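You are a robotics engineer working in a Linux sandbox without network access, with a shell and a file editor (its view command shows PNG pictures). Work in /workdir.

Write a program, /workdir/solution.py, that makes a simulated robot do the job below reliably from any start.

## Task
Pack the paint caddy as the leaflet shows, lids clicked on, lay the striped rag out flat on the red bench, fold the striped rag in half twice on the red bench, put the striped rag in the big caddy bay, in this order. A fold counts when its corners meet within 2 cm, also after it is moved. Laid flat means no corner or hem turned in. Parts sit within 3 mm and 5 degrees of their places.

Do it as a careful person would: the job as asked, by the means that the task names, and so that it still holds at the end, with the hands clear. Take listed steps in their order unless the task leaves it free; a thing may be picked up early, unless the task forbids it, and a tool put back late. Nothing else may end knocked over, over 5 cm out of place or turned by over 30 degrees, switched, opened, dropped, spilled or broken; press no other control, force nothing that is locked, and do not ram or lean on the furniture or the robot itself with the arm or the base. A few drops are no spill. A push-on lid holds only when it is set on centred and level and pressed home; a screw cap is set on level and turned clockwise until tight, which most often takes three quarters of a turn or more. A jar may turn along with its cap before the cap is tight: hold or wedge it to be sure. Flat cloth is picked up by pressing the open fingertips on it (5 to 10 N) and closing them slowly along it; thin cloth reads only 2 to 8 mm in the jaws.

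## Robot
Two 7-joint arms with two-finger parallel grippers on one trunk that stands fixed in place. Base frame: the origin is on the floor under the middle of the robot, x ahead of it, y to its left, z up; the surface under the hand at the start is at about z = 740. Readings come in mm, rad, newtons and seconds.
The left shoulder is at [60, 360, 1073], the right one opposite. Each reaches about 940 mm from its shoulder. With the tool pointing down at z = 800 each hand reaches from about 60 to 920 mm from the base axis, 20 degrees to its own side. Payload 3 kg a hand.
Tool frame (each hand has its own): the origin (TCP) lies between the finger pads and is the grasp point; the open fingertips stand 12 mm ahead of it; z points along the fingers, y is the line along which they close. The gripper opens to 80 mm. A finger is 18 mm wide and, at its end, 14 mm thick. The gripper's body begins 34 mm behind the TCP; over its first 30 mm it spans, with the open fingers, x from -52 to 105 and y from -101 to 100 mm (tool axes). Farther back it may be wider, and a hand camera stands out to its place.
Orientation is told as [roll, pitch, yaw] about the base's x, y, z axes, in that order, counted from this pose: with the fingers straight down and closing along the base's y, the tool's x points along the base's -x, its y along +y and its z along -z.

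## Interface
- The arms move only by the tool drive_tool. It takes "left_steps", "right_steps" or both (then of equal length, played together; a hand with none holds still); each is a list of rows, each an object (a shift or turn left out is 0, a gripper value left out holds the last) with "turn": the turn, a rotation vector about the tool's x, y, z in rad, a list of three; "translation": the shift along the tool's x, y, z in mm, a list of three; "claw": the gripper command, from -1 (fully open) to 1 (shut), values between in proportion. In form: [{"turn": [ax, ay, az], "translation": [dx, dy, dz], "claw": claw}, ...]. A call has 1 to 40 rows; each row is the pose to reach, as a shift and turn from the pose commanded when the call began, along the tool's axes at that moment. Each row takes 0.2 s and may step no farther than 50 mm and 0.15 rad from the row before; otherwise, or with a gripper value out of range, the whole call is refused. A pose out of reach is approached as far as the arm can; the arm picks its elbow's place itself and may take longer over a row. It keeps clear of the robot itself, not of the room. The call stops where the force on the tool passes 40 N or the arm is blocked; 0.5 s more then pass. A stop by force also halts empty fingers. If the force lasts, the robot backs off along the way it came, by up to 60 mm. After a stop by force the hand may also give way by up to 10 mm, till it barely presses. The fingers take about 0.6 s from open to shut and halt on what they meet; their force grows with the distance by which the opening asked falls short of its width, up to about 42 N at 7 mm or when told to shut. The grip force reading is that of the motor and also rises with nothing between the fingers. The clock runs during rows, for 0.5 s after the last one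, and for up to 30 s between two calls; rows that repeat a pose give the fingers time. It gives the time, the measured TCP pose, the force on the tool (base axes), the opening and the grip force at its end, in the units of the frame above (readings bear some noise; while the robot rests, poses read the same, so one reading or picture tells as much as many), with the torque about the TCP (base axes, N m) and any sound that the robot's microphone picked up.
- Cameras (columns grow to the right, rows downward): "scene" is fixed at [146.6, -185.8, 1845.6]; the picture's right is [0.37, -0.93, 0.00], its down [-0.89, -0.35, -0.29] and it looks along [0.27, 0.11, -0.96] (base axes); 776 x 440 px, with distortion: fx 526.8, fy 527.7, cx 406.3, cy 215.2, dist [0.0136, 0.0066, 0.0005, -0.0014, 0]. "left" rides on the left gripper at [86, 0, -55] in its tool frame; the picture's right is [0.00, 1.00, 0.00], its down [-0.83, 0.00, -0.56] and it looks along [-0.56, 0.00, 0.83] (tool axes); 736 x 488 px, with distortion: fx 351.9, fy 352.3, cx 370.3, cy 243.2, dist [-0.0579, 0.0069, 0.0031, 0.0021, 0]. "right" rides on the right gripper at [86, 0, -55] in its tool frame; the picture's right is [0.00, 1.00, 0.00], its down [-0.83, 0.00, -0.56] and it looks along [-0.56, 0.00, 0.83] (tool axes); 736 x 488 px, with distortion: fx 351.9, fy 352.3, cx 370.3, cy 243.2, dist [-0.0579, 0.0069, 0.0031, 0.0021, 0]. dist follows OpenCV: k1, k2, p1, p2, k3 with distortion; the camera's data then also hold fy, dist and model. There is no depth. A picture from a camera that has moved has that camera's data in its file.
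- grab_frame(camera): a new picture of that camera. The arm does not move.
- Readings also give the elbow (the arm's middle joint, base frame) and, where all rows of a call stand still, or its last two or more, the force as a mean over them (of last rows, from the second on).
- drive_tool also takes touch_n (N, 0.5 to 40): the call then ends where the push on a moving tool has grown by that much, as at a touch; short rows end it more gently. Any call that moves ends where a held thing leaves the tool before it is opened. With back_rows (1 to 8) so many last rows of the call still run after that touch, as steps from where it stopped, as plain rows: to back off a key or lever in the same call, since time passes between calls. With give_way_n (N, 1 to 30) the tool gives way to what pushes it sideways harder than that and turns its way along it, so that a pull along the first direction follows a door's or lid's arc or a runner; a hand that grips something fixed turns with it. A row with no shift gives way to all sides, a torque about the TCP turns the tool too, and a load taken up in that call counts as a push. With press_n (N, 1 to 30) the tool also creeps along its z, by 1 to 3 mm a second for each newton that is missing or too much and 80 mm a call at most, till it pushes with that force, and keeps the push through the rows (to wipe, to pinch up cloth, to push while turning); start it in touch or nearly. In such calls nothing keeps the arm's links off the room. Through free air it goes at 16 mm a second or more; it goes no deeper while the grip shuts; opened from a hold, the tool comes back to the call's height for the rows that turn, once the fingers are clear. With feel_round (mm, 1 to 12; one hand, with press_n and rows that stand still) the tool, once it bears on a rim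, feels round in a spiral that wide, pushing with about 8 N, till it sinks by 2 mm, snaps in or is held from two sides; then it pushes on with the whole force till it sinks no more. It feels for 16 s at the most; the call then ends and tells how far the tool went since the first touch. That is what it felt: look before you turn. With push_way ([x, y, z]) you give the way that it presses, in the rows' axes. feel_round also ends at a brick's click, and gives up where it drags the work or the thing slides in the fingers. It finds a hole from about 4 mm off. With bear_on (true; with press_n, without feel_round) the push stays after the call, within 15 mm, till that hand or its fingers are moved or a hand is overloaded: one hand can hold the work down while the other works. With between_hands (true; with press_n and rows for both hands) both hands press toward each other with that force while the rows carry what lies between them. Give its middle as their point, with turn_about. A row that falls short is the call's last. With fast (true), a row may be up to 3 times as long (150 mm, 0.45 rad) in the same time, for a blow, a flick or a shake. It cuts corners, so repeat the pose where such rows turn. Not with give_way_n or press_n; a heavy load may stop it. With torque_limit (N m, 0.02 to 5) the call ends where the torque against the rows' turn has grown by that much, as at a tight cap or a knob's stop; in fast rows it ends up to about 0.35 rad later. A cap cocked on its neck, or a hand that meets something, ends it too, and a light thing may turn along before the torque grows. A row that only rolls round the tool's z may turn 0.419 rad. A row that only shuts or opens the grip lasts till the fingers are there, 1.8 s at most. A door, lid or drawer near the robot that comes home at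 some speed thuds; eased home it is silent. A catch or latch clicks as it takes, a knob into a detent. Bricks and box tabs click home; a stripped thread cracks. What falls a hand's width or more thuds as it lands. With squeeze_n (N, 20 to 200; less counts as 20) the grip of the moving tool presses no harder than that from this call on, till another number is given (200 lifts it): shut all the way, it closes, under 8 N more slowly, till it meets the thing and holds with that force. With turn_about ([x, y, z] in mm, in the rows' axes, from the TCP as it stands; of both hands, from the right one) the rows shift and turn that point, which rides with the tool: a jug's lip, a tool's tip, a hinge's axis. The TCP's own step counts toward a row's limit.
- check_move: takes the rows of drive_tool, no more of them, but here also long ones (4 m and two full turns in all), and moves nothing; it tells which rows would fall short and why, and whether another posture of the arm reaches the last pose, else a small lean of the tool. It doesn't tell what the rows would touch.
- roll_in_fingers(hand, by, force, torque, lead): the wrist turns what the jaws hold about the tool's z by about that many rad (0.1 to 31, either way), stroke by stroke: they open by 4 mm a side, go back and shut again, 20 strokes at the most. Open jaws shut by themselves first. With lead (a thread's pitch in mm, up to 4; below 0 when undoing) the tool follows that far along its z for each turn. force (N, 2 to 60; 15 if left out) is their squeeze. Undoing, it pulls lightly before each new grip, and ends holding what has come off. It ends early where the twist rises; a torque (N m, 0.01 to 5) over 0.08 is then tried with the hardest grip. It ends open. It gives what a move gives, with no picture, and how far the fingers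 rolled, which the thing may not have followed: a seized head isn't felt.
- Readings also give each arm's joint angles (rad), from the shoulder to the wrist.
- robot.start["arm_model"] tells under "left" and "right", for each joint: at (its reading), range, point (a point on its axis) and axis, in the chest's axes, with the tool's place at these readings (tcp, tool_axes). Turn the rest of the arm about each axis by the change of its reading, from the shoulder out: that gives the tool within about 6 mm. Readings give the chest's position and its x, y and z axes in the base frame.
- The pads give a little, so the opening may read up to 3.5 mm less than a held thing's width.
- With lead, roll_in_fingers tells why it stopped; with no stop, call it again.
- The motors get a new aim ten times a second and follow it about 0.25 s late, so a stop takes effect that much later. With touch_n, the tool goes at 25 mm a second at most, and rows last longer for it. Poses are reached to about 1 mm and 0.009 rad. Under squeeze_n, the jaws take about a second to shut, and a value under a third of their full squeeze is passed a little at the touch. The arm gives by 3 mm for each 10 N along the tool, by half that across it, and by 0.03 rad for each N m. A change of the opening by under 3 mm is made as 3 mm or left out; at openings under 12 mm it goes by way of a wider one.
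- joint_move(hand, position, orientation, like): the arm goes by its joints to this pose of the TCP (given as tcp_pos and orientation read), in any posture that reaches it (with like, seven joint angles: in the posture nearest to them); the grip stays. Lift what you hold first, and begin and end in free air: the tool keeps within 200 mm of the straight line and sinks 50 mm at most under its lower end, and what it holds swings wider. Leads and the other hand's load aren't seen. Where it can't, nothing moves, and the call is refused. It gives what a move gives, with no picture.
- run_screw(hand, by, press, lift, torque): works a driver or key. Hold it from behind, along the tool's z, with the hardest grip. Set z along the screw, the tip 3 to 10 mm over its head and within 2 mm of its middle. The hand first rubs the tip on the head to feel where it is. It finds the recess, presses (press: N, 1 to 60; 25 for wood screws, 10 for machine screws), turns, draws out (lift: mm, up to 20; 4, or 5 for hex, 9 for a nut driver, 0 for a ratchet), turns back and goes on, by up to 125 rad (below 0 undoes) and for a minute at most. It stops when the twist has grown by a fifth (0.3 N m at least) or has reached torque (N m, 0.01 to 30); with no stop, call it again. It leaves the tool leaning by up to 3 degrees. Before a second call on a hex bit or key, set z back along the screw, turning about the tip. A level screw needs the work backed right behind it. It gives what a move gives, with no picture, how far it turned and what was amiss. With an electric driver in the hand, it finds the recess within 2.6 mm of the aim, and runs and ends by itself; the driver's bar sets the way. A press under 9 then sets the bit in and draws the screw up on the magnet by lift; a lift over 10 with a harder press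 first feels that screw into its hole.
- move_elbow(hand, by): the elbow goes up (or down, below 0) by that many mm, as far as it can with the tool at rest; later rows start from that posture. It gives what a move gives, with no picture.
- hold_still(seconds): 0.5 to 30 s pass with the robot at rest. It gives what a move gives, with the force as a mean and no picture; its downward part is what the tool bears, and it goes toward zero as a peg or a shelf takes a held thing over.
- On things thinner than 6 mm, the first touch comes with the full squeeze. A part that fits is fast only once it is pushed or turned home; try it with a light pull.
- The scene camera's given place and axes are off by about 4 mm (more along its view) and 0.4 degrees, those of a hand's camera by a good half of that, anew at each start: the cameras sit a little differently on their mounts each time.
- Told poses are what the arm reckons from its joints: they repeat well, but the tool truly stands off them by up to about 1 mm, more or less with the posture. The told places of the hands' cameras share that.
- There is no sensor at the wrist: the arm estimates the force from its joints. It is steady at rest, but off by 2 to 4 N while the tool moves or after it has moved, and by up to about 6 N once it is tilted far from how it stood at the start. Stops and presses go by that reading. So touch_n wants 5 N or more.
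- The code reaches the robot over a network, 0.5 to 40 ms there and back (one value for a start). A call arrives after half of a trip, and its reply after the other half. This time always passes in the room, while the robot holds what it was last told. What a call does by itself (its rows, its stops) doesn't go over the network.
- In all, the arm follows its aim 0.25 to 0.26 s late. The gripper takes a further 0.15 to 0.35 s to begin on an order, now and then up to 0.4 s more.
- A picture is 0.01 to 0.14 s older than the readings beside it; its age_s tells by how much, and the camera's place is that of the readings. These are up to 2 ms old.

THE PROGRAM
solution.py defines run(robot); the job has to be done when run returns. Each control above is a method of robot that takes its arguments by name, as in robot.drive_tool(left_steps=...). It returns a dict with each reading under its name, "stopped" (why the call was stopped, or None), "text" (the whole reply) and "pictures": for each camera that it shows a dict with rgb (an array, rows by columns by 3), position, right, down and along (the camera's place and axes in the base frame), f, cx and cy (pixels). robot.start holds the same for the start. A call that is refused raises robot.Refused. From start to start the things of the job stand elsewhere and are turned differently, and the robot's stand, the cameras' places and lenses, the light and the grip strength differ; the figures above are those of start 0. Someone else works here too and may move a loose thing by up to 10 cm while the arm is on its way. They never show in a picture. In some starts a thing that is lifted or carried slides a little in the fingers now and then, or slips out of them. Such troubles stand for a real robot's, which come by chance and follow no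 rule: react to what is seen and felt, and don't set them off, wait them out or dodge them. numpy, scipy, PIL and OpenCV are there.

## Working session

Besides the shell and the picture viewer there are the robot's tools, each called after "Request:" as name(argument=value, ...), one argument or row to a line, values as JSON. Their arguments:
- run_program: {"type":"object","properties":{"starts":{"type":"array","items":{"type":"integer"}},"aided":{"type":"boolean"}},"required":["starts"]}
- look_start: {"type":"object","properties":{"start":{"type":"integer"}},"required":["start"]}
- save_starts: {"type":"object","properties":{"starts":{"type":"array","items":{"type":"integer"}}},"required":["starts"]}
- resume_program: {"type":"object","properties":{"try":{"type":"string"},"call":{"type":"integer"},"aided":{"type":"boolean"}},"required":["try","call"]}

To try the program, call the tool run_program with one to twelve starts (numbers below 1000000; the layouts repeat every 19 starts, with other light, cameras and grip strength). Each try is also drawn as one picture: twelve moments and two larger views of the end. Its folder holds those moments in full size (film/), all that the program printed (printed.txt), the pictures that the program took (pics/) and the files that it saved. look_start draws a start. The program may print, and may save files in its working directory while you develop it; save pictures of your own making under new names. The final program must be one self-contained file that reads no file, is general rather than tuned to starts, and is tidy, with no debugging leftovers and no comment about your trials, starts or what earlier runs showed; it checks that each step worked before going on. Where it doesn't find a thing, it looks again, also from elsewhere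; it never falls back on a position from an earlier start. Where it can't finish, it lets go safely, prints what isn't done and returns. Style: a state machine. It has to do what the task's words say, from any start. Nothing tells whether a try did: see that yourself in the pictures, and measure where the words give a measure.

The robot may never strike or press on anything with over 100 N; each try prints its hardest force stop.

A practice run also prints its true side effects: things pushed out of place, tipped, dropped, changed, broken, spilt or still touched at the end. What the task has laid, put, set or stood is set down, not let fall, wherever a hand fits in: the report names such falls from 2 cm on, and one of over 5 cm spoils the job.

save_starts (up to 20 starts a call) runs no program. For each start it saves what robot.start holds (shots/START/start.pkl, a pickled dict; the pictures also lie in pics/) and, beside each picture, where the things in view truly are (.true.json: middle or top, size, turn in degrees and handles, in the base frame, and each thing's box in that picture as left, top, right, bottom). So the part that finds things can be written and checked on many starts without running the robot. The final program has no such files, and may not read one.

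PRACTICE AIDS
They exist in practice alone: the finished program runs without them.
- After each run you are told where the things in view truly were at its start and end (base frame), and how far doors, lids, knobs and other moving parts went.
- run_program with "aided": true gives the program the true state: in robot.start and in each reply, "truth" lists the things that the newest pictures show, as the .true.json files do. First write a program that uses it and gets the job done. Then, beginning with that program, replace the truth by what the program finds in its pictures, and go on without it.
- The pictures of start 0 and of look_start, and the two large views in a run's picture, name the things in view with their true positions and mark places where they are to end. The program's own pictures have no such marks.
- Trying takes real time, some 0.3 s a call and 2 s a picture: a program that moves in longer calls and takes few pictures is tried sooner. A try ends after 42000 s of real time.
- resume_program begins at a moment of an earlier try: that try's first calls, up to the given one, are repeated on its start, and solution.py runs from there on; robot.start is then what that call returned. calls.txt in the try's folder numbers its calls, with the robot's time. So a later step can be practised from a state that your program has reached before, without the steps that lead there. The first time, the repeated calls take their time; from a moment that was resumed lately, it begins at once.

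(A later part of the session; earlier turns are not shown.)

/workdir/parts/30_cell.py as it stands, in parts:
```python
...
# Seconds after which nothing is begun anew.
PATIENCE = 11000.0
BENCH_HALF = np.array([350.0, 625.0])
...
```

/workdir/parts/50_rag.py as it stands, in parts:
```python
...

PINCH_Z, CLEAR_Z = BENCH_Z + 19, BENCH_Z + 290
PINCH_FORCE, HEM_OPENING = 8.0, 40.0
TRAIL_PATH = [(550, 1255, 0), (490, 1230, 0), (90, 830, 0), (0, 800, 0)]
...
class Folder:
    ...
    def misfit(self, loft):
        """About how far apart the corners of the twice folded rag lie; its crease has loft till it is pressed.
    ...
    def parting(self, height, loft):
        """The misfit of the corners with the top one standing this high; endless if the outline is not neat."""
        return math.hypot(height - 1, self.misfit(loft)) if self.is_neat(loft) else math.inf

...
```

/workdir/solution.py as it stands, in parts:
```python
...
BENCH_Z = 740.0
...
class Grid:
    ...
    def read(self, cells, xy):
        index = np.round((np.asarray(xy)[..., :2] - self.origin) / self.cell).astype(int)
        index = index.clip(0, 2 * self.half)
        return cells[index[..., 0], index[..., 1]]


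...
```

```bash
cd /workdir; cat > /tmp/p68b.py <<'EOF'
def sub(path, old, new):
    s = open(path).read(); assert s.count(old) == 1, (path, old); open(path, 'w').write(s.replace(old, new))
R = 'parts/50_rag.py'
sub(R, 'math.hypot(height - 1, self.misfit(loft))', 'math.hypot(height - LAYER_HEIGHT, self.misfit(loft))')
sub(R, 'PINCH_Z, CLEAR_Z = BENCH_Z + 19, BENCH_Z + 290\n', 'PINCH_Z, CLEAR_Z, LAYER_HEIGHT = BENCH_Z + 19, BENCH_Z + 290, 3.0\n')
EOF
python3 /tmp/p68b.py; grep -n LAYER_HEIGHT parts/*.py; (cd dev; python3 t_flow2.py | sed 's/np.float64//g' | grep -v CENTRE); ls -l --time-style=full-iso runs/067_start*/printed.txt runs/067_start283/solution.py runs/066_start*/printed.txt | awk '{print $7,$9}'; head -5 runs/067_start291/calls.txt; tail -2 runs/067_start291/calls.txt; for d in data/062_start2*; do grep '^==' $d/printed.txt | tail -1; done; cat dev/e6.py | head -40
```

```text
parts/50_rag.py:7:PINCH_Z, CLEAR_Z, LAYER_HEIGHT = BENCH_Z + 19, BENCH_Z + 290, 3.0
parts/50_rag.py:383:        return math.hypot(height - LAYER_HEIGHT, self.misfit(loft)) if self.is_neat(loft) else math.inf
257 STOW_RAG ['STOW_RAG', 'HANG_RAG'] 0 h [(14.5)] true h 8.0 misfit 25.8 true3d 27.0
258 STOW_RAG [Setback('the caddy is not to be seen')] 3 h [(10.0)] true h 25.0 misfit 9.7 true3d 187.0
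261 STOW_RAG ['STOW_RAG', 'HANG_RAG'] 0 h [(13.5)] true h 5.0 misfit 26.1 true3d 28.0
261 CHECK_BAY ['UNCURL_RAG'] 0 h [(15.5)] true h 7.0 misfit 24.7 true3d 25.0
263 STOW_RAG ['STOW_RAG', 'HANG_RAG'] 0 h [(14.5)] true h 8.0 misfit 17.5 true3d 15.0
264 STOW_RAG ['STOW_RAG', 'UNCURL_RAG'] 2 h [(21.0)] true h 17.0 misfit 18.8 true3d 22.0
267 STOW_RAG ['STOW_RAG', 'UNCURL_RAG'] 3 h [(19.0)] true h 19.0 misfit 14.1 true3d 20.0
268 STOW_RAG ['STOW_RAG', 'UNCURL_RAG'] 2 h [(26.5)] true h 26.0 misfit 17.9 true3d 36.0
269 STOW_RAG [Setback('the rag is not in the right hand')] 3 h [(11.5)] true h 5.0 misfit 11.8 true3d 16.0
269 CHECK_BAY ['DONE'] 0 h [(12.0)] true h 6.0 misfit 6.8 true3d 11.0
270 STOW_RAG ['STOW_RAG', 'UNCURL_RAG'] 3 h [(20.5)] true h 19.0 misfit 11.8 true3d 19.0
270 CHECK_BAY ['UNCURL_RAG'] 0 h [(20.5)] true h 19.0 misfit 2.2 true3d 18.0
271 STOW_RAG ['STOW_RAG', 'UNCURL_RAG'] 3 h [(15.5)] true h 13.0 misfit 16.3 true3d 14.0
271 CHECK_BAY ['UNCURL_RAG'] 0 h [(20.5)] true h 18.0 misfit 13.9 true3d 19.0
06:06:01.962738446 runs/066_start256/printed.txt
06:09:50.818748099 runs/066_start257/printed.txt
06:03:26.154731874 runs/066_start258/printed.txt
06:08:52.054745620 runs/066_start259/printed.txt
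05:54:06.962708288 runs/066_start261/printed.txt
05:58:08.442718474 runs/066_start263/printed.txt
05:56:49.386962159 runs/066_start264/printed.txt
06:14:21.646759522 runs/066_start267/printed.txt
06:04:10.102733728 runs/066_start268/printed.txt
05:55:01.942710607 runs/066_start269/printed.txt
06:03:29.954732034 runs/066_start270/printed.txt
05:53:29.998831676 runs/066_start271/printed.txt
07:50:48.903003619 runs/067_start283/printed.txt
06:47:50.598939397 runs/067_start283/solution.py
07:09:41.390899543 runs/067_start284/printed.txt
07:11:12.899045960 runs/067_start285/printed.txt
07:53:09.539009550 runs/067_start286/printed.txt
07:04:35.842886655 runs/067_start287/printed.txt
09:16:00.087219200 runs/067_start288/printed.txt
07:08:55.754897618 runs/067_start289/printed.txt
07:21:09.946928585 runs/067_start290/printed.txt
08:59:28.160335349 runs/067_start291/printed.txt
09:07:04.395382424 runs/067_start292/printed.txt
09:34:09.587265153 runs/067_start293/printed.txt
07:32:48.983284281 runs/067_start294/printed.txt
1 2.7 s drive_tool
2 2.7 s grab_frame
3 2.8 s grab_frame
4 4.6 s drive_tool
5 4.6 s grab_frame
1957 3963.8 s grab_frame
1958 3965.2 s drive_tool
== SPREAD_RAG  5579
== HANG_RAG  5761
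== HANG_RAG  5451
== SMOOTH_RAG  5405
== SPREAD_RAG  5596
== SPREAD_RAG  5470
== SPAN_RAG  5510
== SMOOTH_RAG  5420
== CHECK_BAY  5280
== SPREAD_RAG  5501
== SPAN_RAG  5434
== CHECK_BAY  5619

# ---- dev hooks
_TAB = np.array([[531.0, 46.0], [640.0, 79.0], [627.0, 158.0], [654.0, 35.0], [681.0, 46.0], [681.0, 96.0], [631.0, 196.0], [688.0, 162.0], [731.0, 196.0], [631.0, 46.0], [581.0, 96.0], [581.0, 46.0], [616.0, -42.0], [669.0, 177.0], [631.0, 46.0], [731.0, 196.0], [699.0, 20.0], [679.0, 84.0], [632.0, 85.0]])
_ch = Folder.check_hold
def _check_hold(self):
    for h in self.site.busy: self.site.robot.grab_frame(camera=h)
    _ch(self)
Folder.check_hold = _check_hold
def _true(f, tag, frame=None):
    t = f.site.robot.truth.get('striped rag')
    if t:
        c = np.array(t['own_corners'], float)
        if frame is not None: c = within(frame, c)
        d = c[:, None] - c
        print('TRUE', tag, c.round().astype(int).tolist(), 'xy', round(np.linalg.norm(d[..., :2], axis=2).max()), '3d', round(np.linalg.norm(d, axis=2).max()), t['lies_open'], t['top_z'])
_ne = Folder.is_neat
def _is_neat(self, loft=1):
    r = _ne(self, loft); o = self.outline
    print('QUAD', self.folds, r, side_lengths(self.corners).round().tolist(), o.gaps(self.corners).round().tolist(), round(o.area / side_lengths(self.corners).mean(axis=1).prod(), 3), o.bluntness(self.corners).round().tolist(), round(self.misfit(loft), 1) if self.folds == 2 and self.has_size() else '')
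    if r or self.folds: _true(self, self.folds)
    return r
Folder.is_neat = _is_neat
_rs = run_states
CAP = 5200
def run_states(robot, steps, state):
    def wrap_(k, f):
        def g():
            print('==', k.name, getattr(f.__self__, 'name', ''), round(_tm.time() - robot.t0))
            if _tm.time() - robot.t0 > CAP and k.name not in ('READ_RAG', 'CHECK_BAY', 'STOW_RAG', 'UNCURL_RAG', 'TURN_RAG', 'FOLD_TWICE', 'CENTRE_RAG', 'DRAW_RAG', 'SMOOTH_RAG'): raise RuntimeError('cap')
            return f()
        return g
    if State.READ_RAG in steps: variant(robot)
    else: robot.layout = int(np.linalg.norm(_TAB - robot.truth['striped rag']['centre'][:2], axis=1).argmin()) if 'striped rag' in robot.truth else 0
    return _rs(robot, {k: wrap_(k, f) for k, f in steps.items()}, state)
def variant(robot): pass
```

```bash
cd /workdir; ls -l --time-style=full-iso runs/067_start*/film.png runs/065_start*/film.png runs/065_start*/printed.txt runs/065_start256/solution.py | awk '{print $7,$9}'; for d in runs/065_start*; do tail -1 $d/calls.txt; done
```

```text
00:00:00.000000000 runs/065_start256/film.png
22:02:53.473515760 runs/065_start256/printed.txt
21:39:45.666197467 runs/065_start256/solution.py
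00:00:00.000000000 runs/065_start257/film.png
23:15:42.173700024 runs/065_start257/printed.txt
00:00:00.000000000 runs/065_start258/film.png
22:03:32.537517407 runs/065_start258/printed.txt
00:00:00.000000000 runs/065_start259/film.png
22:04:11.417519047 runs/065_start259/printed.txt
00:00:00.000000000 runs/065_start260/film.png
22:48:21.313630816 runs/065_start260/printed.txt
00:00:00.000000000 runs/065_start261/film.png
22:46:20.601625724 runs/065_start261/printed.txt
00:00:00.000000000 runs/065_start262/film.png
02:19:57.410166316 runs/065_start262/printed.txt
00:00:00.000000000 runs/065_start263/film.png
00:41:53.797918155 runs/065_start263/printed.txt
00:00:00.000000000 runs/065_start264/film.png
23:55:12.782886660 runs/065_start264/printed.txt
00:00:00.000000000 runs/065_start265/film.png
03:48:43.902390978 runs/065_start265/printed.txt
00:00:00.000000000 runs/065_start266/film.png
23:30:55.777738559 runs/065_start266/printed.txt
00:00:00.000000000 runs/065_start267/film.png
22:23:00.341566663 runs/065_start267/printed.txt
00:00:00.000000000 runs/067_start283/film.png
00:00:00.000000000 runs/067_start284/film.png
00:00:00.000000000 runs/067_start285/film.png
00:00:00.000000000 runs/067_start286/film.png
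00:00:00.000000000 runs/067_start287/film.png
00:00:00.000000000 runs/067_start288/film.png
00:00:00.000000000 runs/067_start289/film.png
00:00:00.000000000 runs/067_start290/film.png
00:00:00.000000000 runs/067_start291/film.png
00:00:00.000000000 runs/067_start292/film.png
00:00:00.000000000 runs/067_start293/film.png
00:00:00.000000000 runs/067_start294/film.png
367 605.3 s grab_frame
1005 2085.9 s grab_frame
427 684.1 s grab_frame
386 632.9 s grab_frame
794 1602.8 s grab_frame
823 1541.3 s grab_frame
3050 6552.5 s grab_frame
1999 4103.0 s grab_frame
5213 5134.8 s drive_tool
3686 8112.4 s grab_frame
1177 2421.1 s grab_frame
530 1023.1 s grab_frame
```

```bash
cd /workdir; cat parts/*.py > dev/solution_final.py.txt; sed 's/^PATIENCE = 11000.0/PATIENCE = 1800.0/' dev/solution_final.py.txt > solution.py; diff solution.py dev/solution_final.py.txt; python3 -c "import solution; print(solution.PATIENCE)"; python3 -m pyflakes solution.py 2>&1 | head; rm -rf __pycache__
```

```text
811c811
< PATIENCE = 1800.0
---
> PATIENCE = 11000.0
1800.0
python3.13: No module named pyflakes
```

Request:
run_program(
  starts=[295,296,297,298,299,300,301,302,303,304,305,306],
)

```text
start 295: the program ran to its end; ended at 795 s after 490 calls; force stops 1, the hardest at 40 N; side effects: none; picture: runs/068_start295/film.png
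truly, at the start (base frame, mm): green sample pot middle [347.0, 362.0, 771.0], turned -130.0 degrees; blue sample pot middle [376.0, 481.0, 771.0], turned 117.0 degrees; yellow sample pot middle [636.0, 238.0, 771.0], turned 118.0 degrees; orange sample pot middle [482.0, 472.0, 771.0], turned 11.0 degrees; sash brush middle [406.0, -22.0, 748.0], turned 115.0 degrees; green pot lid middle [337.0, 269.0, 747.0], turned -8.0 degrees; blue pot lid middle [379.0, 97.0, 747.0], turned 55.0 degrees; yellow pot lid middle [503.0, 225.0, 747.0], turned 122.0 degrees; orange pot lid middle [356.0, 186.0, 747.0], turned -83.0 degrees; striped rag middle [581.0, 96.0, 756.0], its own corners [[461.0, 106.0, 741.0], [542.0, 159.0, 742.0], [736.0, 137.0, 741.0], [628.0, 19.0, 777.0]], 23% lying open; red bench top [620.0, -25.0, 740.0], turned -90.0 degrees; big caddy bay top [465.0, -231.0, 746.0], turned -90.0 degrees; leaflet middle [755.0, -344.0, 873.0], turned -90.0 degrees; paint caddy middle [465.0, -300.0, 758.0], turned -90.0 degrees
truly, at the end (base frame, mm): green sample pot middle [362.0, -376.0, 777.0], turned -129.0 degrees; blue sample pot middle [431.0, -374.0, 777.0], turned 119.0 degrees; yellow sample pot middle [499.0, -374.0, 777.0], turned 120.0 degrees; orange sample pot middle [566.0, -374.0, 777.0], turned 12.0 degrees; sash brush middle [465.0, -439.0, 768.0], turned -90.0 degrees; green pot lid middle [362.0, -376.0, 806.0], turned -6.0 degrees; blue pot lid middle [431.0, -374.0, 806.0], turned 80.0 degrees; yellow pot lid middle [499.0, -374.0, 806.0], turned 178.0 degrees; orange pot lid middle [566.0, -374.0, 806.0], turned -80.0 degrees; striped rag middle [467.0, -231.0, 750.0], its own corners [[566.0, -165.0, 747.0], [560.0, -173.0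, 752.0], [571.0, -160.0, 752.0], [560.0, -164.0, 749.0]], 26% lying open; red bench top [620.0, -25.0, 740.0], turned -90.0 degrees; big caddy bay top [465.0, -231.0, 746.0], turned -90.0 degrees; paint caddy middle [465.0, -300.0, 758.0], turned -90.0 degrees; leaflet middle [755.0, -344.0, 873.0], turned -90.0 degrees
    0 s: SURVEY
   26 s: CHOOSE
   26 s: PICK
   35 s: SET_DOWN
   44 s: PICK
   53 s: SEAT_POT
   62 s: CHOOSE
   62 s: PICK
   70 s: SET_DOWN
   78 s: PICK
   87 s: SEAT_POT
   95 s: CHOOSE
   95 s: PICK
  101 s: SET_DOWN
  111 s: PICK
  119 s: SEAT_POT
  129 s: CHOOSE
  129 s: PICK
  135 s: SET_DOWN
  145 s: PICK
  155 s: SEAT_POT
  163 s: CHOOSE
  163 s: PICK
  171 s: SET_DOWN
  180 s: PICK
  188 s: FIT_LID
  196 s: CHOOSE
  196 s: PICK
  202 s: FIT_LID
  212 s: CHOOSE
  212 s: PICK
  219 s: FIT_LID
  229 s: CHOOSE
  229 s: PICK
  237 s: FIT_LID
  249 s: CHOOSE
  249 s: PICK
  259 s: LAY_BRUSH
Setback: the move was stopped (stopped in row 14 (right hand): the held thing left the tool; the commanded pose is now the measured one)
  262 s: RECOVER
  263 s: SURVEY
  269 s: CHOOSE
  269 s: SEARCH
  288 s: NUDGE
  297 s: SEARCH
  316 s: NUDGE
  324 s: SEARCH
  343 s: NUDGE
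  350 s: SEARCH
  368 s: NUDGE
  376 s: SEARCH
  395 s: PICK
  404 s: LAY_BRUSH
  413 s: TRIM_BRUSH
  415 s: CHOOSE
  415 s: CHECK_CADDY
  417 s: READ_RAG
  422 s: HANG_RAG
Setback: the rag is not in the left hand
  438 s: RECOVER
  439 s: READ_RAG
  458 s: HANG_RAG
  488 s: SPAN_RAG
  522 s: READ_RAG
  539 s: SPREAD_RAG
  575 s: READ_RAG
  581 s: SMOOTH_RAG
  611 s: READ_RAG
  616 s: FOLD_ONCE
  662 s: READ_RAG
  670 s: FOLD_TWICE
  711 s: READ_RAG
  715 s: UNCURL_RAG
  732 s: READ_RAG
  734 s: STOW_RAG
  734 s: TURN_RAG
  745 s: READ_RAG
  748 s: STOW_RAG
  779 s: CHECK_BAY
  781 s: CENTRE_RAG
  790 s: CHECK_BAY
Done: the caddy is packed, and the rag lies folded in its big bay.

start 296: the program ran to its end; ended at 1046 s after 580 calls; force stops 0; side effects: none; picture: runs/068_start296/film.png
truly, at the start (base frame, mm): green sample pot middle [474.0, 282.0, 771.0], turned 70.0 degrees; blue sample pot middle [694.0, 164.0, 771.0], turned 98.0 degrees; yellow sample pot middle [354.0, 274.0, 771.0], turned 61.0 degrees; orange sample pot middle [591.0, 254.0, 771.0], turned -137.0 degrees; sash brush middle [383.0, -32.0, 748.0], turned 179.0 degrees; green pot lid middle [384.0, 176.0, 747.0], turned 130.0 degrees; blue pot lid middle [295.0, 27.0, 747.0], turned 126.0 degrees; yellow pot lid middle [479.0, 426.0, 747.0], turned 64.0 degrees; orange pot lid middle [539.0, -80.0, 747.0], turned -43.0 degrees; striped rag middle [581.0, 46.0, 756.0], its own corners [[461.0, 56.0, 741.0], [542.0, 109.0, 742.0], [736.0, 87.0, 741.0], [628.0, -31.0, 777.0]], 23% lying open; red bench top [620.0, -75.0, 740.0], turned -90.0 degrees; big caddy bay top [465.0, -281.0, 746.0], turned -90.0 degrees; leaflet middle [806.0, -305.0, 873.0], turned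 -104.0 degrees; paint caddy middle [465.0, -350.0, 758.0], turned -90.0 degrees
truly, at the end (base frame, mm): green sample pot middle [364.0, -424.0, 777.0], turned 70.0 degrees; blue sample pot middle [432.0, -423.0, 777.0], turned 100.0 degrees; yellow sample pot middle [501.0, -424.0, 777.0], turned 59.0 degrees; orange sample pot middle [567.0, -423.0, 777.0], turned -139.0 degrees; sash brush middle [465.0, -488.0, 768.0], turned -90.0 degrees; green pot lid middle [364.0, -424.0, 806.0], turned 129.0 degrees; blue pot lid middle [432.0, -423.0, 806.0], turned 127.0 degrees; yellow pot lid middle [501.0, -424.0, 806.0], turned 77.0 degrees; orange pot lid middle [567.0, -423.0, 806.0], turned -88.0 degrees; striped rag middle [465.0, -282.0, 750.0], its own corners [[563.0, -227.0, 748.0], [557.0, -240.0, 762.0], [567.0, -225.0, 754.0], [562.0, -225.0, 753.0]], 26% lying open; red bench top [620.0, -75.0, 740.0], turned -90.0 degrees; big caddy bay top [465.0, -280.0, 746.0], turned -90.0 degrees; paint caddy middle [465.0, -349.0, 758.0], turned -90.0 degrees; leaflet middle [806.0, -305.0, 873.0], turned -104.0 degrees
    0 s: SURVEY
   28 s: CHOOSE
   28 s: PICK
   37 s: SET_DOWN
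   46 s: PICK
   55 s: SEAT_POT
   63 s: CHOOSE
   63 s: PICK
   70 s: SET_DOWN
   80 s: PICK
   88 s: SEAT_POT
   96 s: CHOOSE
   96 s: PICK
  105 s: SET_DOWN
  114 s: PICK
  123 s: SEAT_POT
  131 s: CHOOSE
  131 s: PICK
  141 s: SET_DOWN
  148 s: PICK
  157 s: SEAT_POT
  166 s: CHOOSE
  166 s: PICK
  173 s: FIT_LID
  182 s: CHOOSE
  182 s: PICK
  189 s: FIT_LID
  201 s: CHOOSE
  201 s: PICK
  207 s: FIT_LID
  217 s: CHOOSE
  217 s: PICK
  223 s: SET_DOWN
  233 s: PICK
  241 s: FIT_LID
  252 s: CHOOSE
  252 s: PICK
  260 s: SET_DOWN
  270 s: PICK
  278 s: LAY_BRUSH
  288 s: TRIM_BRUSH
  297 s: CHOOSE
  297 s: CHECK_CADDY
  299 s: READ_RAG
  305 s: HANG_RAG
  330 s: SPAN_RAG
  354 s: READ_RAG
  369 s: SPREAD_RAG
  406 s: READ_RAG
  424 s: SPREAD_RAG
  458 s: READ_RAG
  462 s: SMOOTH_RAG
  490 s: READ_RAG
  493 s: FOLD_ONCE
  536 s: READ_RAG
  544 s: HANG_RAG
  580 s: HANG_RAG
  616 s: HANG_RAG
Setback: the rag is not in the left hand
  630 s: RECOVER
  634 s: READ_RAG
  648 s: HANG_RAG
  682 s: SPAN_RAG
  711 s: READ_RAG
  731 s: SPREAD_RAG
  768 s: READ_RAG
  772 s: SMOOTH_RAG
  800 s: READ_RAG
  802 s: FOLD_ONCE
  845 s: READ_RAG
  854 s: FOLD_TWICE
  892 s: READ_RAG
  897 s: UNCURL_RAG
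  914 s: READ_RAG
  916 s: STOW_RAG
  916 s: TURN_RAG
  927 s: READ_RAG
  930 s: STOW_RAG
  963 s: CHECK_BAY
  967 s: UNCURL_RAG
  983 s: CHECK_BAY
  986 s: CENTRE_RAG
  995 s: CHECK_BAY
  998 s: UNCURL_RAG
 1015 s: CHECK_BAY
 1019 s: UNCURL_RAG
 1036 s: CHECK_BAY
Done: the caddy is packed, and the rag lies folded in its big bay.

start 297: the program ran to its end; ended at 587 s after 369 calls; force stops 1, the hardest at 40 N; side effects: none; picture: runs/068_start297/film.png
truly, at the start (base frame, mm): green sample pot middle [500.0, 158.0, 771.0], turned -104.0 degrees; blue sample pot middle [618.0, 233.0, 771.0], turned 66.0 degrees; yellow sample pot middle [598.0, 116.0, 771.0], turned -61.0 degrees; orange sample pot middle [497.0, 265.0, 771.0], turned -168.0 degrees; sash brush middle [562.0, -145.0, 748.0], turned -86.0 degrees; green pot lid middle [463.0, 66.0, 747.0], turned -178.0 degrees; blue pot lid middle [382.0, -3.0, 747.0], turned -178.0 degrees; yellow pot lid middle [383.0, 168.0, 747.0], turned -109.0 degrees; orange pot lid middle [391.0, 294.0, 747.0], turned -88.0 degrees; striped rag middle [616.0, -42.0, 755.0], its own corners [[494.0, -20.0, 741.0], [579.0, 27.0, 741.0], [743.0, 23.0, 741.0], [742.0, -171.0, 741.0]], 29% lying open; red bench top [670.0, -125.0, 740.0], turned -90.0 degrees; big caddy bay top [515.0, -331.0, 746.0], turned -90.0 degrees; paint caddy middle [515.0, -400.0, 758.0], turned -90.0 degrees; leaflet middle [852.0, -313.0, 873.0], turned -94.0 degrees
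truly, at the end (base frame, mm): green sample pot middle [413.0, -476.0, 777.0], turned -105.0 degrees; blue sample pot middle [481.0, -475.0, 777.0], turned 65.0 degrees; yellow sample pot middle [550.0, -477.0, 777.0], turned -60.0 degrees; orange sample pot middle [617.0, -475.0, 777.0], turned -169.0 degrees; sash brush middle [515.0, -538.0, 768.0], turned -88.0 degrees; green pot lid middle [413.0, -476.0, 806.0], turned -155.0 degrees; blue pot lid middle [481.0, -475.0, 806.0], turned -178.0 degrees; yellow pot lid middle [550.0, -477.0, 806.0], turned -108.0 degrees; orange pot lid middle [617.0, -475.0, 806.0], turned -87.0 degrees; striped rag middle [511.0, -335.0, 750.0], its own corners [[613.0, -261.0, 754.0], [608.0, -263.0, 747.0], [607.0, -264.0, 749.0], [608.0, -259.0, 753.0]], 26% lying open; red bench top [670.0, -125.0, 740.0], turned -90.0 degrees; big caddy bay top [515.0, -332.0, 746.0], turned -90.0 degrees; paint caddy middle [515.0, -401.0, 758.0], turned -90.0 degrees; leaflet middle [852.0, -313.0, 873.0], turned -94.0 degrees
    0 s: SURVEY
   30 s: CHOOSE
   30 s: PICK
   45 s: SEAT_POT
   55 s: CHOOSE
   55 s: PICK
   65 s: SEAT_POT
   74 s: CHOOSE
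   74 s: PICK
   81 s: SET_DOWN
   89 s: PICK
   97 s: SEAT_POT
  107 s: CHOOSE
  107 s: PICK
  114 s: SET_DOWN
  122 s: PICK
  130 s: SEAT_POT
  140 s: CHOOSE
  140 s: PICK
  147 s: FIT_LID
  158 s: CHOOSE
  158 s: PICK
  165 s: FIT_LID
  177 s: CHOOSE
  177 s: PICK
  185 s: FIT_LID
  198 s: CHOOSE
  198 s: PICK
  205 s: SET_DOWN
  214 s: PICK
  221 s: FIT_LID
  230 s: CHOOSE
  230 s: PICK
  236 s: LAY_BRUSH
  244 s: TRIM_BRUSH
  269 s: CHOOSE
  269 s: CHECK_CADDY
  270 s: READ_RAG
  278 s: HANG_RAG
  304 s: SPAN_RAG
  328 s: READ_RAG
  344 s: SPREAD_RAG
  382 s: READ_RAG
  388 s: SMOOTH_RAG
  417 s: READ_RAG
  422 s: FOLD_ONCE
  465 s: READ_RAG
  472 s: FOLD_TWICE
  512 s: READ_RAG
  516 s: UNCURL_RAG
  532 s: READ_RAG
  535 s: STOW_RAG
  535 s: TURN_RAG
  546 s: READ_RAG
  549 s: STOW_RAG
  581 s: CHECK_BAY
Done: the caddy is packed, and the rag lies folded in its big bay.

start 298: the program ran to its end; ended at 1862 s after 958 calls; force stops 1, the hardest at 54 N; side effects: none; picture: runs/068_start298/film.png
truly, at the start (base frame, mm): green sample pot middle [774.0, 391.0, 771.0], turned 17.0 degrees; blue sample pot middle [520.0, 525.0, 771.0], turned 135.0 degrees; yellow sample pot middle [657.0, 419.0, 771.0], turned -12.0 degrees; orange sample pot middle [699.0, 304.0, 771.0], turned 152.0 degrees; sash brush middle [584.0, 47.0, 748.0], turned -76.0 degrees; green pot lid middle [552.0, 334.0, 747.0], turned -31.0 degrees; blue pot lid middle [496.0, 207.0, 747.0], turned 54.0 degrees; yellow pot lid middle [434.0, 363.0, 747.0], turned 84.0 degrees; orange pot lid middle [407.0, 240.0, 747.0], turned -81.0 degrees; striped rag middle [669.0, 177.0, 761.0], its own corners [[555.0, 180.0, 741.0], [632.0, 237.0, 741.0], [817.0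, 233.0, 741.0], [674.0, 68.0, 755.0]], 24% lying open; red bench top [720.0, 75.0, 740.0], turned -90.0 degrees; big caddy bay top [565.0, -131.0, 746.0], turned -90.0 degrees; paint caddy middle [565.0, -200.0, 758.0], turned -90.0 degrees
truly, at the end (base frame, mm): green sample pot middle [463.0, -273.0, 777.0], turned 16.0 degrees; blue sample pot middle [530.0, -273.0, 777.0], turned 136.0 degrees; yellow sample pot middle [600.0, -273.0, 777.0], turned -11.0 degrees; orange sample pot middle [668.0, -273.0, 777.0], turned 152.0 degrees; sash brush middle [565.0, -337.0, 768.0], turned -90.0 degrees; green pot lid middle [463.0, -273.0, 806.0], turned -43.0 degrees; blue pot lid middle [530.0, -273.0, 806.0], turned 55.0 degrees; yellow pot lid middle [600.0, -273.0, 806.0], turned 82.0 degrees; orange pot lid middle [668.0, -273.0, 806.0], turned -79.0 degrees; striped rag middle [473.0, 265.0, 747.0], its own corners [[661.0, 405.0, 747.0], [417.0, 411.0, 741.0], [538.0, 129.0, 747.0], [444.0, 95.0, 743.0]], 59% lying open; red bench top [720.0, 75.0, 740.0], turned -90.0 degrees; big caddy bay top [565.0, -130.0, 746.0], turned -90.0 degrees; paint caddy middle [565.0, -199.0, 758.0], turned -90.0 degrees; leaflet middle [878.0, -270.0, 873.0], turned -73.0 degrees
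 s: SET_DOWN
  106 s: PICK
  113 s: SEAT_POT
  122 s: CHOOSE
  122 s: PICK
  131 s: SET_DOWN
  140 s: PICK
  148 s: SEAT_POT
  156 s: CHOOSE
  156 s: PICK
  164 s: FIT_LID
  175 s: CHOOSE
  175 s: PICK
  182 s: FIT_LID
  190 s: CHOOSE
  190 s: PICK
  196 s: SET_DOWN
  204 s: PICK
  211 s: FIT_LID
  220 s: CHOOSE
  220 s: PICK
  227 s: SET_DOWN
  235 s: PICK
  242 s: FIT_LID
  249 s: CHOOSE
  249 s: PICK
  255 s: LAY_BRUSH
  262 s: TRIM_BRUSH
  272 s: CHOOSE
  272 s: CHECK_CADDY
  273 s: READ_RAG
  280 s: HANG_RAG
  304 s: SPAN_RAG
  341 s: READ_RAG
  356 s: SPREAD_RAG
  396 s: READ_RAG
  400 s: SMOOTH_RAG
  427 s: READ_RAG
  441 s: SPREAD_RAG
  477 s: READ_RAG
  480 s: SMOOTH_RAG
  509 s: READ_RAG
  512 s: FOLD_ONCE
  559 s: READ_RAG
  567 s: HANG_RAG
Setback: the move was stopped (stopped in row 9 (left hand): the held thing left the tool; the commanded pose is now the measured one)
  579 s: RECOVER
  582 s: READ_RAG
  599 s: HANG_RAG
  626 s: SPAN_RAG
  632 s: HANG_RAG
  661 s: SPAN_RAG
  689 s: READ_RAG
  692 s: HANG_RAG
Setback: the move was stopped (stopped in row 5 (left hand): the force on the tool passed its limit at 54 N (the readings are from after the stop); the commanded pose is now the measured one)
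  703 s: RECOVER
  705 s: READ_RAG
  716 s: HANG_RAG
  749 s: HANG_RAG
  784 s: SPAN_RAG
  812 s: READ_RAG
  835 s: SPREAD_RAG
  872 s: READ_RAG
  876 s: SMOOTH_RAG
  904 s: READ_RAG
  906 s: FOLD_ONCE
  952 s: READ_RAG
  961 s: FOLD_TWICE
 1014 s: READ_RAG
 1022 s: UNCURL_RAG
 1039 s: READ_RAG
 1046 s: HANG_RAG
 1074 s: SPAN_RAG
 1102 s: READ_RAG
 1120 s: SPREAD_RAG
 1159 s: READ_RAG
 1163 s: SMOOTH_RAG
 1192 s: READ_RAG
 1195 s: FOLD_ONCE
 1244 s: READ_RAG
 1253 s: FOLD_TWICE
Setback: a hand fell short of its aim
 1280 s: RECOVER
 1287 s: READ_RAG
 1296 s: UNCURL_RAG
 1313 s: READ_RAG
 1315 s: STOW_RAG
 1315 s: TURN_RAG
 1326 s: READ_RAG
 1329 s: STOW_RAG
 1332 s: HANG_RAG
 1355 s: SPAN_RAG
 1379 s: READ_RAG
 1401 s: SPREAD_RAG
 1440 s: READ_RAG
 1448 s: SMOOTH_RAG
 1476 s: READ_RAG
 1497 s: SPREAD_RAG
 1532 s: READ_RAG
 1536 s: SMOOTH_RAG
 1564 s: READ_RAG
 1577 s: SPREAD_RAG
 1613 s: READ_RAG
 1617 s: SMOOTH_RAG
 1644 s: READ_RAG
 1647 s: FOLD_ONCE
 1696 s: READ_RAG
 1704 s: FOLD_TWICE
 1755 s: READ_RAG
 1764 s: UNCURL_RAG
 1781 s: READ_RAG
 1788 s: HANG_RAG
 1819 s: SPAN_RAG
 1848 s: READ_RAG
Not done: the rag is not laid out flat; the rag is not folded once; the rag is not folded twice, corner on corner; the rag is not neatly in the big bay.

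start 299: the program ran to its end; ended at 1815 s after 1198 calls; force stops 0; side effects: none; picture: runs/068_start299/film.png
truly, at the start (base frame, mm): green sample pot middle [765.0, 358.0, 771.0], turned 48.0 degrees; blue sample pot middle [401.0, 142.0, 771.0], turned 3.0 degrees; yellow sample pot middle [485.0, 227.0, 771.0], turned -152.0 degrees; orange sample pot middle [407.0, 424.0, 771.0], turned -97.0 degrees; sash brush middle [474.0, -41.0, 748.0], turned -179.0 degrees; green pot lid middle [392.0, 244.0, 747.0], turned -120.0 degrees; blue pot lid middle [655.0, 274.0, 747.0], turned 152.0 degrees; yellow pot lid middle [625.0, 414.0, 747.0], turned 149.0 degrees; orange pot lid middle [403.0, -78.0, 747.0], turned -96.0 degrees; striped rag middle [631.0, 46.0, 756.0], its own corners [[511.0, 56.0, 741.0], [592.0, 109.0, 742.0], [786.0, 87.0, 741.0], [678.0, -31.0, 777.0]], 23% lying open; red bench top [670.0, -75.0, 740.0], turned -90.0 degrees; big caddy bay top [515.0, -281.0, 746.0], turned -90.0 degrees; paint caddy middle [515.0, -350.0, 758.0], turned -90.0 degrees; leaflet middle [841.0, -385.0, 873.0], turned -98.0 degrees
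truly, at the end (base frame, mm): 
here it was
 1403 s: RECOVER
 1403 s: SURVEY
 1409 s: CHOOSE
 1409 s: PICK
Setback: the green pot is no longer where it was
 1426 s: RECOVER
 1426 s: SURVEY
 1432 s: CHOOSE
 1432 s: PICK
Setback: the green pot is no longer where it was
 1448 s: RECOVER
 1448 s: SURVEY
 1454 s: CHOOSE
 1454 s: PICK
Setback: the green pot is no longer where it was
 1470 s: RECOVER
 1470 s: SURVEY
 1476 s: CHOOSE
 1476 s: PICK
Setback: the green pot is no longer where it was
 1491 s: RECOVER
 1491 s: SURVEY
 1496 s: CHOOSE
 1496 s: PICK
Setback: the green pot is no longer where it was
 1511 s: RECOVER
 1511 s: SURVEY
 1517 s: CHOOSE
 1517 s: PICK
Setback: the green pot is no longer where it was
 1534 s: RECOVER
 1534 s: SURVEY
 1539 s: CHOOSE
 1539 s: PICK
Setback: the green pot is no longer where it was
 1554 s: RECOVER
 1554 s: SURVEY
 1560 s: CHOOSE
 1560 s: PICK
Setback: the green pot is no longer where it was
 1576 s: RECOVER
 1576 s: SURVEY
 1582 s: CHOOSE
 1582 s: PICK
Setback: the green pot is no longer where it was
 1598 s: RECOVER
 1601 s: SURVEY
 1605 s: CHOOSE
 1605 s: PICK
Setback: the green pot is no longer where it was
 1621 s: RECOVER
 1621 s: SURVEY
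 1626 s: CHOOSE
 1626 s: PICK
Setback: the green pot is no longer where it was
 1643 s: RECOVER
 1643 s: SURVEY
 1648 s: CHOOSE
 1648 s: PICK
Setback: the green pot is no longer where it was
 1665 s: RECOVER
 1665 s: SURVEY
 1670 s: CHOOSE
 1670 s: PICK
Setback: the green pot is no longer where it was
 1686 s: RECOVER
 1686 s: SURVEY
 1691 s: CHOOSE
 1691 s: PICK
Setback: the green pot is no longer where it was
 1706 s: RECOVER
 1706 s: SURVEY
 1711 s: CHOOSE
 1711 s: PICK
Setback: the green pot is no longer where it was
 1727 s: RECOVER
 1727 s: SURVEY
 1733 s: CHOOSE
 1733 s: PICK
Setback: the green pot is no longer where it was
 1749 s: RECOVER
 1749 s: SURVEY
 1755 s: CHOOSE
 1755 s: PICK
Setback: the green pot is no longer where it was
 1772 s: RECOVER
 1772 s: SURVEY
 1777 s: CHOOSE
 1777 s: PICK
Setback: the green pot is no longer where it was
 1794 s: RECOVER
 1794 s: SURVEY
 1800 s: CHOOSE
 1800 s: PICK
Setback: the green pot is no longer where it was
Not done: the green pot is not in its place; the green lid is not in its place; the blue lid is not in its place; the yellow lid is not in its place; the orange lid is not in its place; the brush is not in its place; the rag is not laid out flat; the rag is not folded once; the rag is not folded twice, corner on corner; the rag is not neatly in the big bay.

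start 300: the program ran to its end; ended at 1812 s after 904 calls; force stops 1, the hardest at 40 N; side effects: none; picture: runs/068_start300/film.png
truly, at the start (base frame, mm): green sample pot middle [600.0, 513.0, 771.0], turned 169.0 degrees; blue sample pot middle [857.0, 445.0, 771.0], turned 175.0 degrees; yellow sample pot middle [487.0, 221.0, 771.0], turned 29.0 degrees; orange sample pot middle [803.0, 340.0, 771.0], turned -88.0 degrees; sash brush middle [544.0, 30.0, 748.0], turned -99.0 degrees; green pot lid middle [639.0, 424.0, 747.0], turned 7.0 degrees; blue pot lid middle [528.0, 129.0, 747.0], turned -65.0 degrees; yellow pot lid middle [469.0, 567.0, 747.0], turned 144.0 degrees; orange pot lid middle [542.0, 321.0, 747.0], turned -140.0 degrees; striped rag middle [731.0, 196.0, 756.0], its own corners [[611.0, 206.0, 741.0], [692.0, 259.0, 742.0], [886.0, 237.0, 741.0], [778.0, 119.0, 777.0]], 23% lying open; red bench top [770.0, 75.0, 740.0], turned -90.0 degrees; big caddy bay top [615.0, -131.0, 746.0], turned -90.0 degrees; paint caddy middle [615.0, -200.0, 758.0], turned -90.0 degrees; leaflet middle [935.0, -250.0, 873.0], turned -86.0 degrees
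truly, at the end (base frame, mm): green sample pot middle [514.0, -273.0, 777.0], turned 169.0 degrees; blue sample pot middle [581.0, -273.0, 777.0], turned 174.0 degrees; yellow sample pot middle [650.0, -273.0, 777.0], turned 30.0 degrees; orange sample pot middle [718.0, -273.0, 777.0], turned -88.0 degrees; sash brush middle [615.0, -337.0, 768.0], turned -89.0 degrees; green pot lid middle [514.0, -273.0, 806.0], turned 7.0 degrees; blue pot lid middle [581.0, -273.0, 806.0], turned -66.0 degrees; yellow pot lid middle [650.0, -273.0, 806.0], turned 144.0 degrees; orange pot lid middle [718.0, -273.0, 806.0], turned -140.0 degrees; striped rag middle [655.0, 456.0, 748.0], its own corners [[600.0, 601.0, 741.0], [560.0, 382.0, 741.0], [575.0, 385.0, 741.0], [616.0, 619.0, 749.0]], 32% lying open; red bench top [770.0, 75.0, 740.0], turned -90.0 degrees; big caddy bay top [615.0, -130.0, 746.0], turned -90.0 degrees; paint caddy middle [615.0, -199.0, 758.0], turned -90.0 degrees
    0 s: SURVEY
   27 s: CHOOSE
   27 s: PICK
   37 s: SEAT_POT
   46 s: CHOOSE
   46 s: PICK
   54 s: SET_DOWN
   63 s: PICK
   70 s: SEAT_POT
   80 s: CHOOSE
   80 s: PICK
   86 s: SET_DOWN
   94 s: PICK
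  102 s: SEAT_POT
  111 s: CHOOSE
  111 s: PICK
  118 s: SET_DOWN
  128 s: PICK
  135 s: SEAT_POT
  144 s: CHOOSE
  144 s: PICK
  151 s: FIT_LID
  159 s: CHOOSE
  159 s: PICK
  167 s: SET_DOWN
  174 s: PICK
  182 s: FIT_LID
  194 s: CHOOSE
  194 s: PICK
  200 s: SET_DOWN
  209 s: PICK
  216 s: FIT_LID
  226 s: CHOOSE
  226 s: PICK
  232 s: SET_DOWN
  241 s: PICK
  248 s: FIT_LID
  259 s: CHOOSE
  259 s: PICK
  265 s: LAY_BRUSH
  272 s: TRIM_BRUSH
  282 s: CHOOSE
  282 s: CHECK_CADDY
  283 s: READ_RAG
  289 s: HANG_RAG
  324 s: HANG_RAG
  356 s: SPAN_RAG
  387 s: READ_RAG
  404 s: SPREAD_RAG
  440 s: READ_RAG
  460 s: SPREAD_RAG
  496 s: READ_RAG
  515 s: SPREAD_RAG
Setback: the move was stopped (stopped in row 5 (left hand): the held thing left the tool; the commanded pose is now the measured one)
  523 s: RECOVER
  539 s: READ_RAG
  548 s: HANG_RAG
  579 s: SPAN_RAG
  606 s: READ_RAG
  618 s: HANG_RAG
  647 s: SPAN_RAG
  678 s: READ_RAG
  694 s: SPREAD_RAG
  732 s: READ_RAG
  740 s: SMOOTH_RAG
  768 s: READ_RAG
  785 s: SPREAD_RAG
  821 s: READ_RAG
  825 s: SMOOTH_RAG
  853 s: READ_RAG
  856 s: FOLD_ONCE
  906 s: READ_RAG
  916 s: FOLD_TWICE
  956 s: READ_RAG
  960 s: UNCURL_RAG
  977 s: READ_RAG
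  979 s: HANG_RAG
 1010 s: SPAN_RAG
 1035 s: READ_RAG
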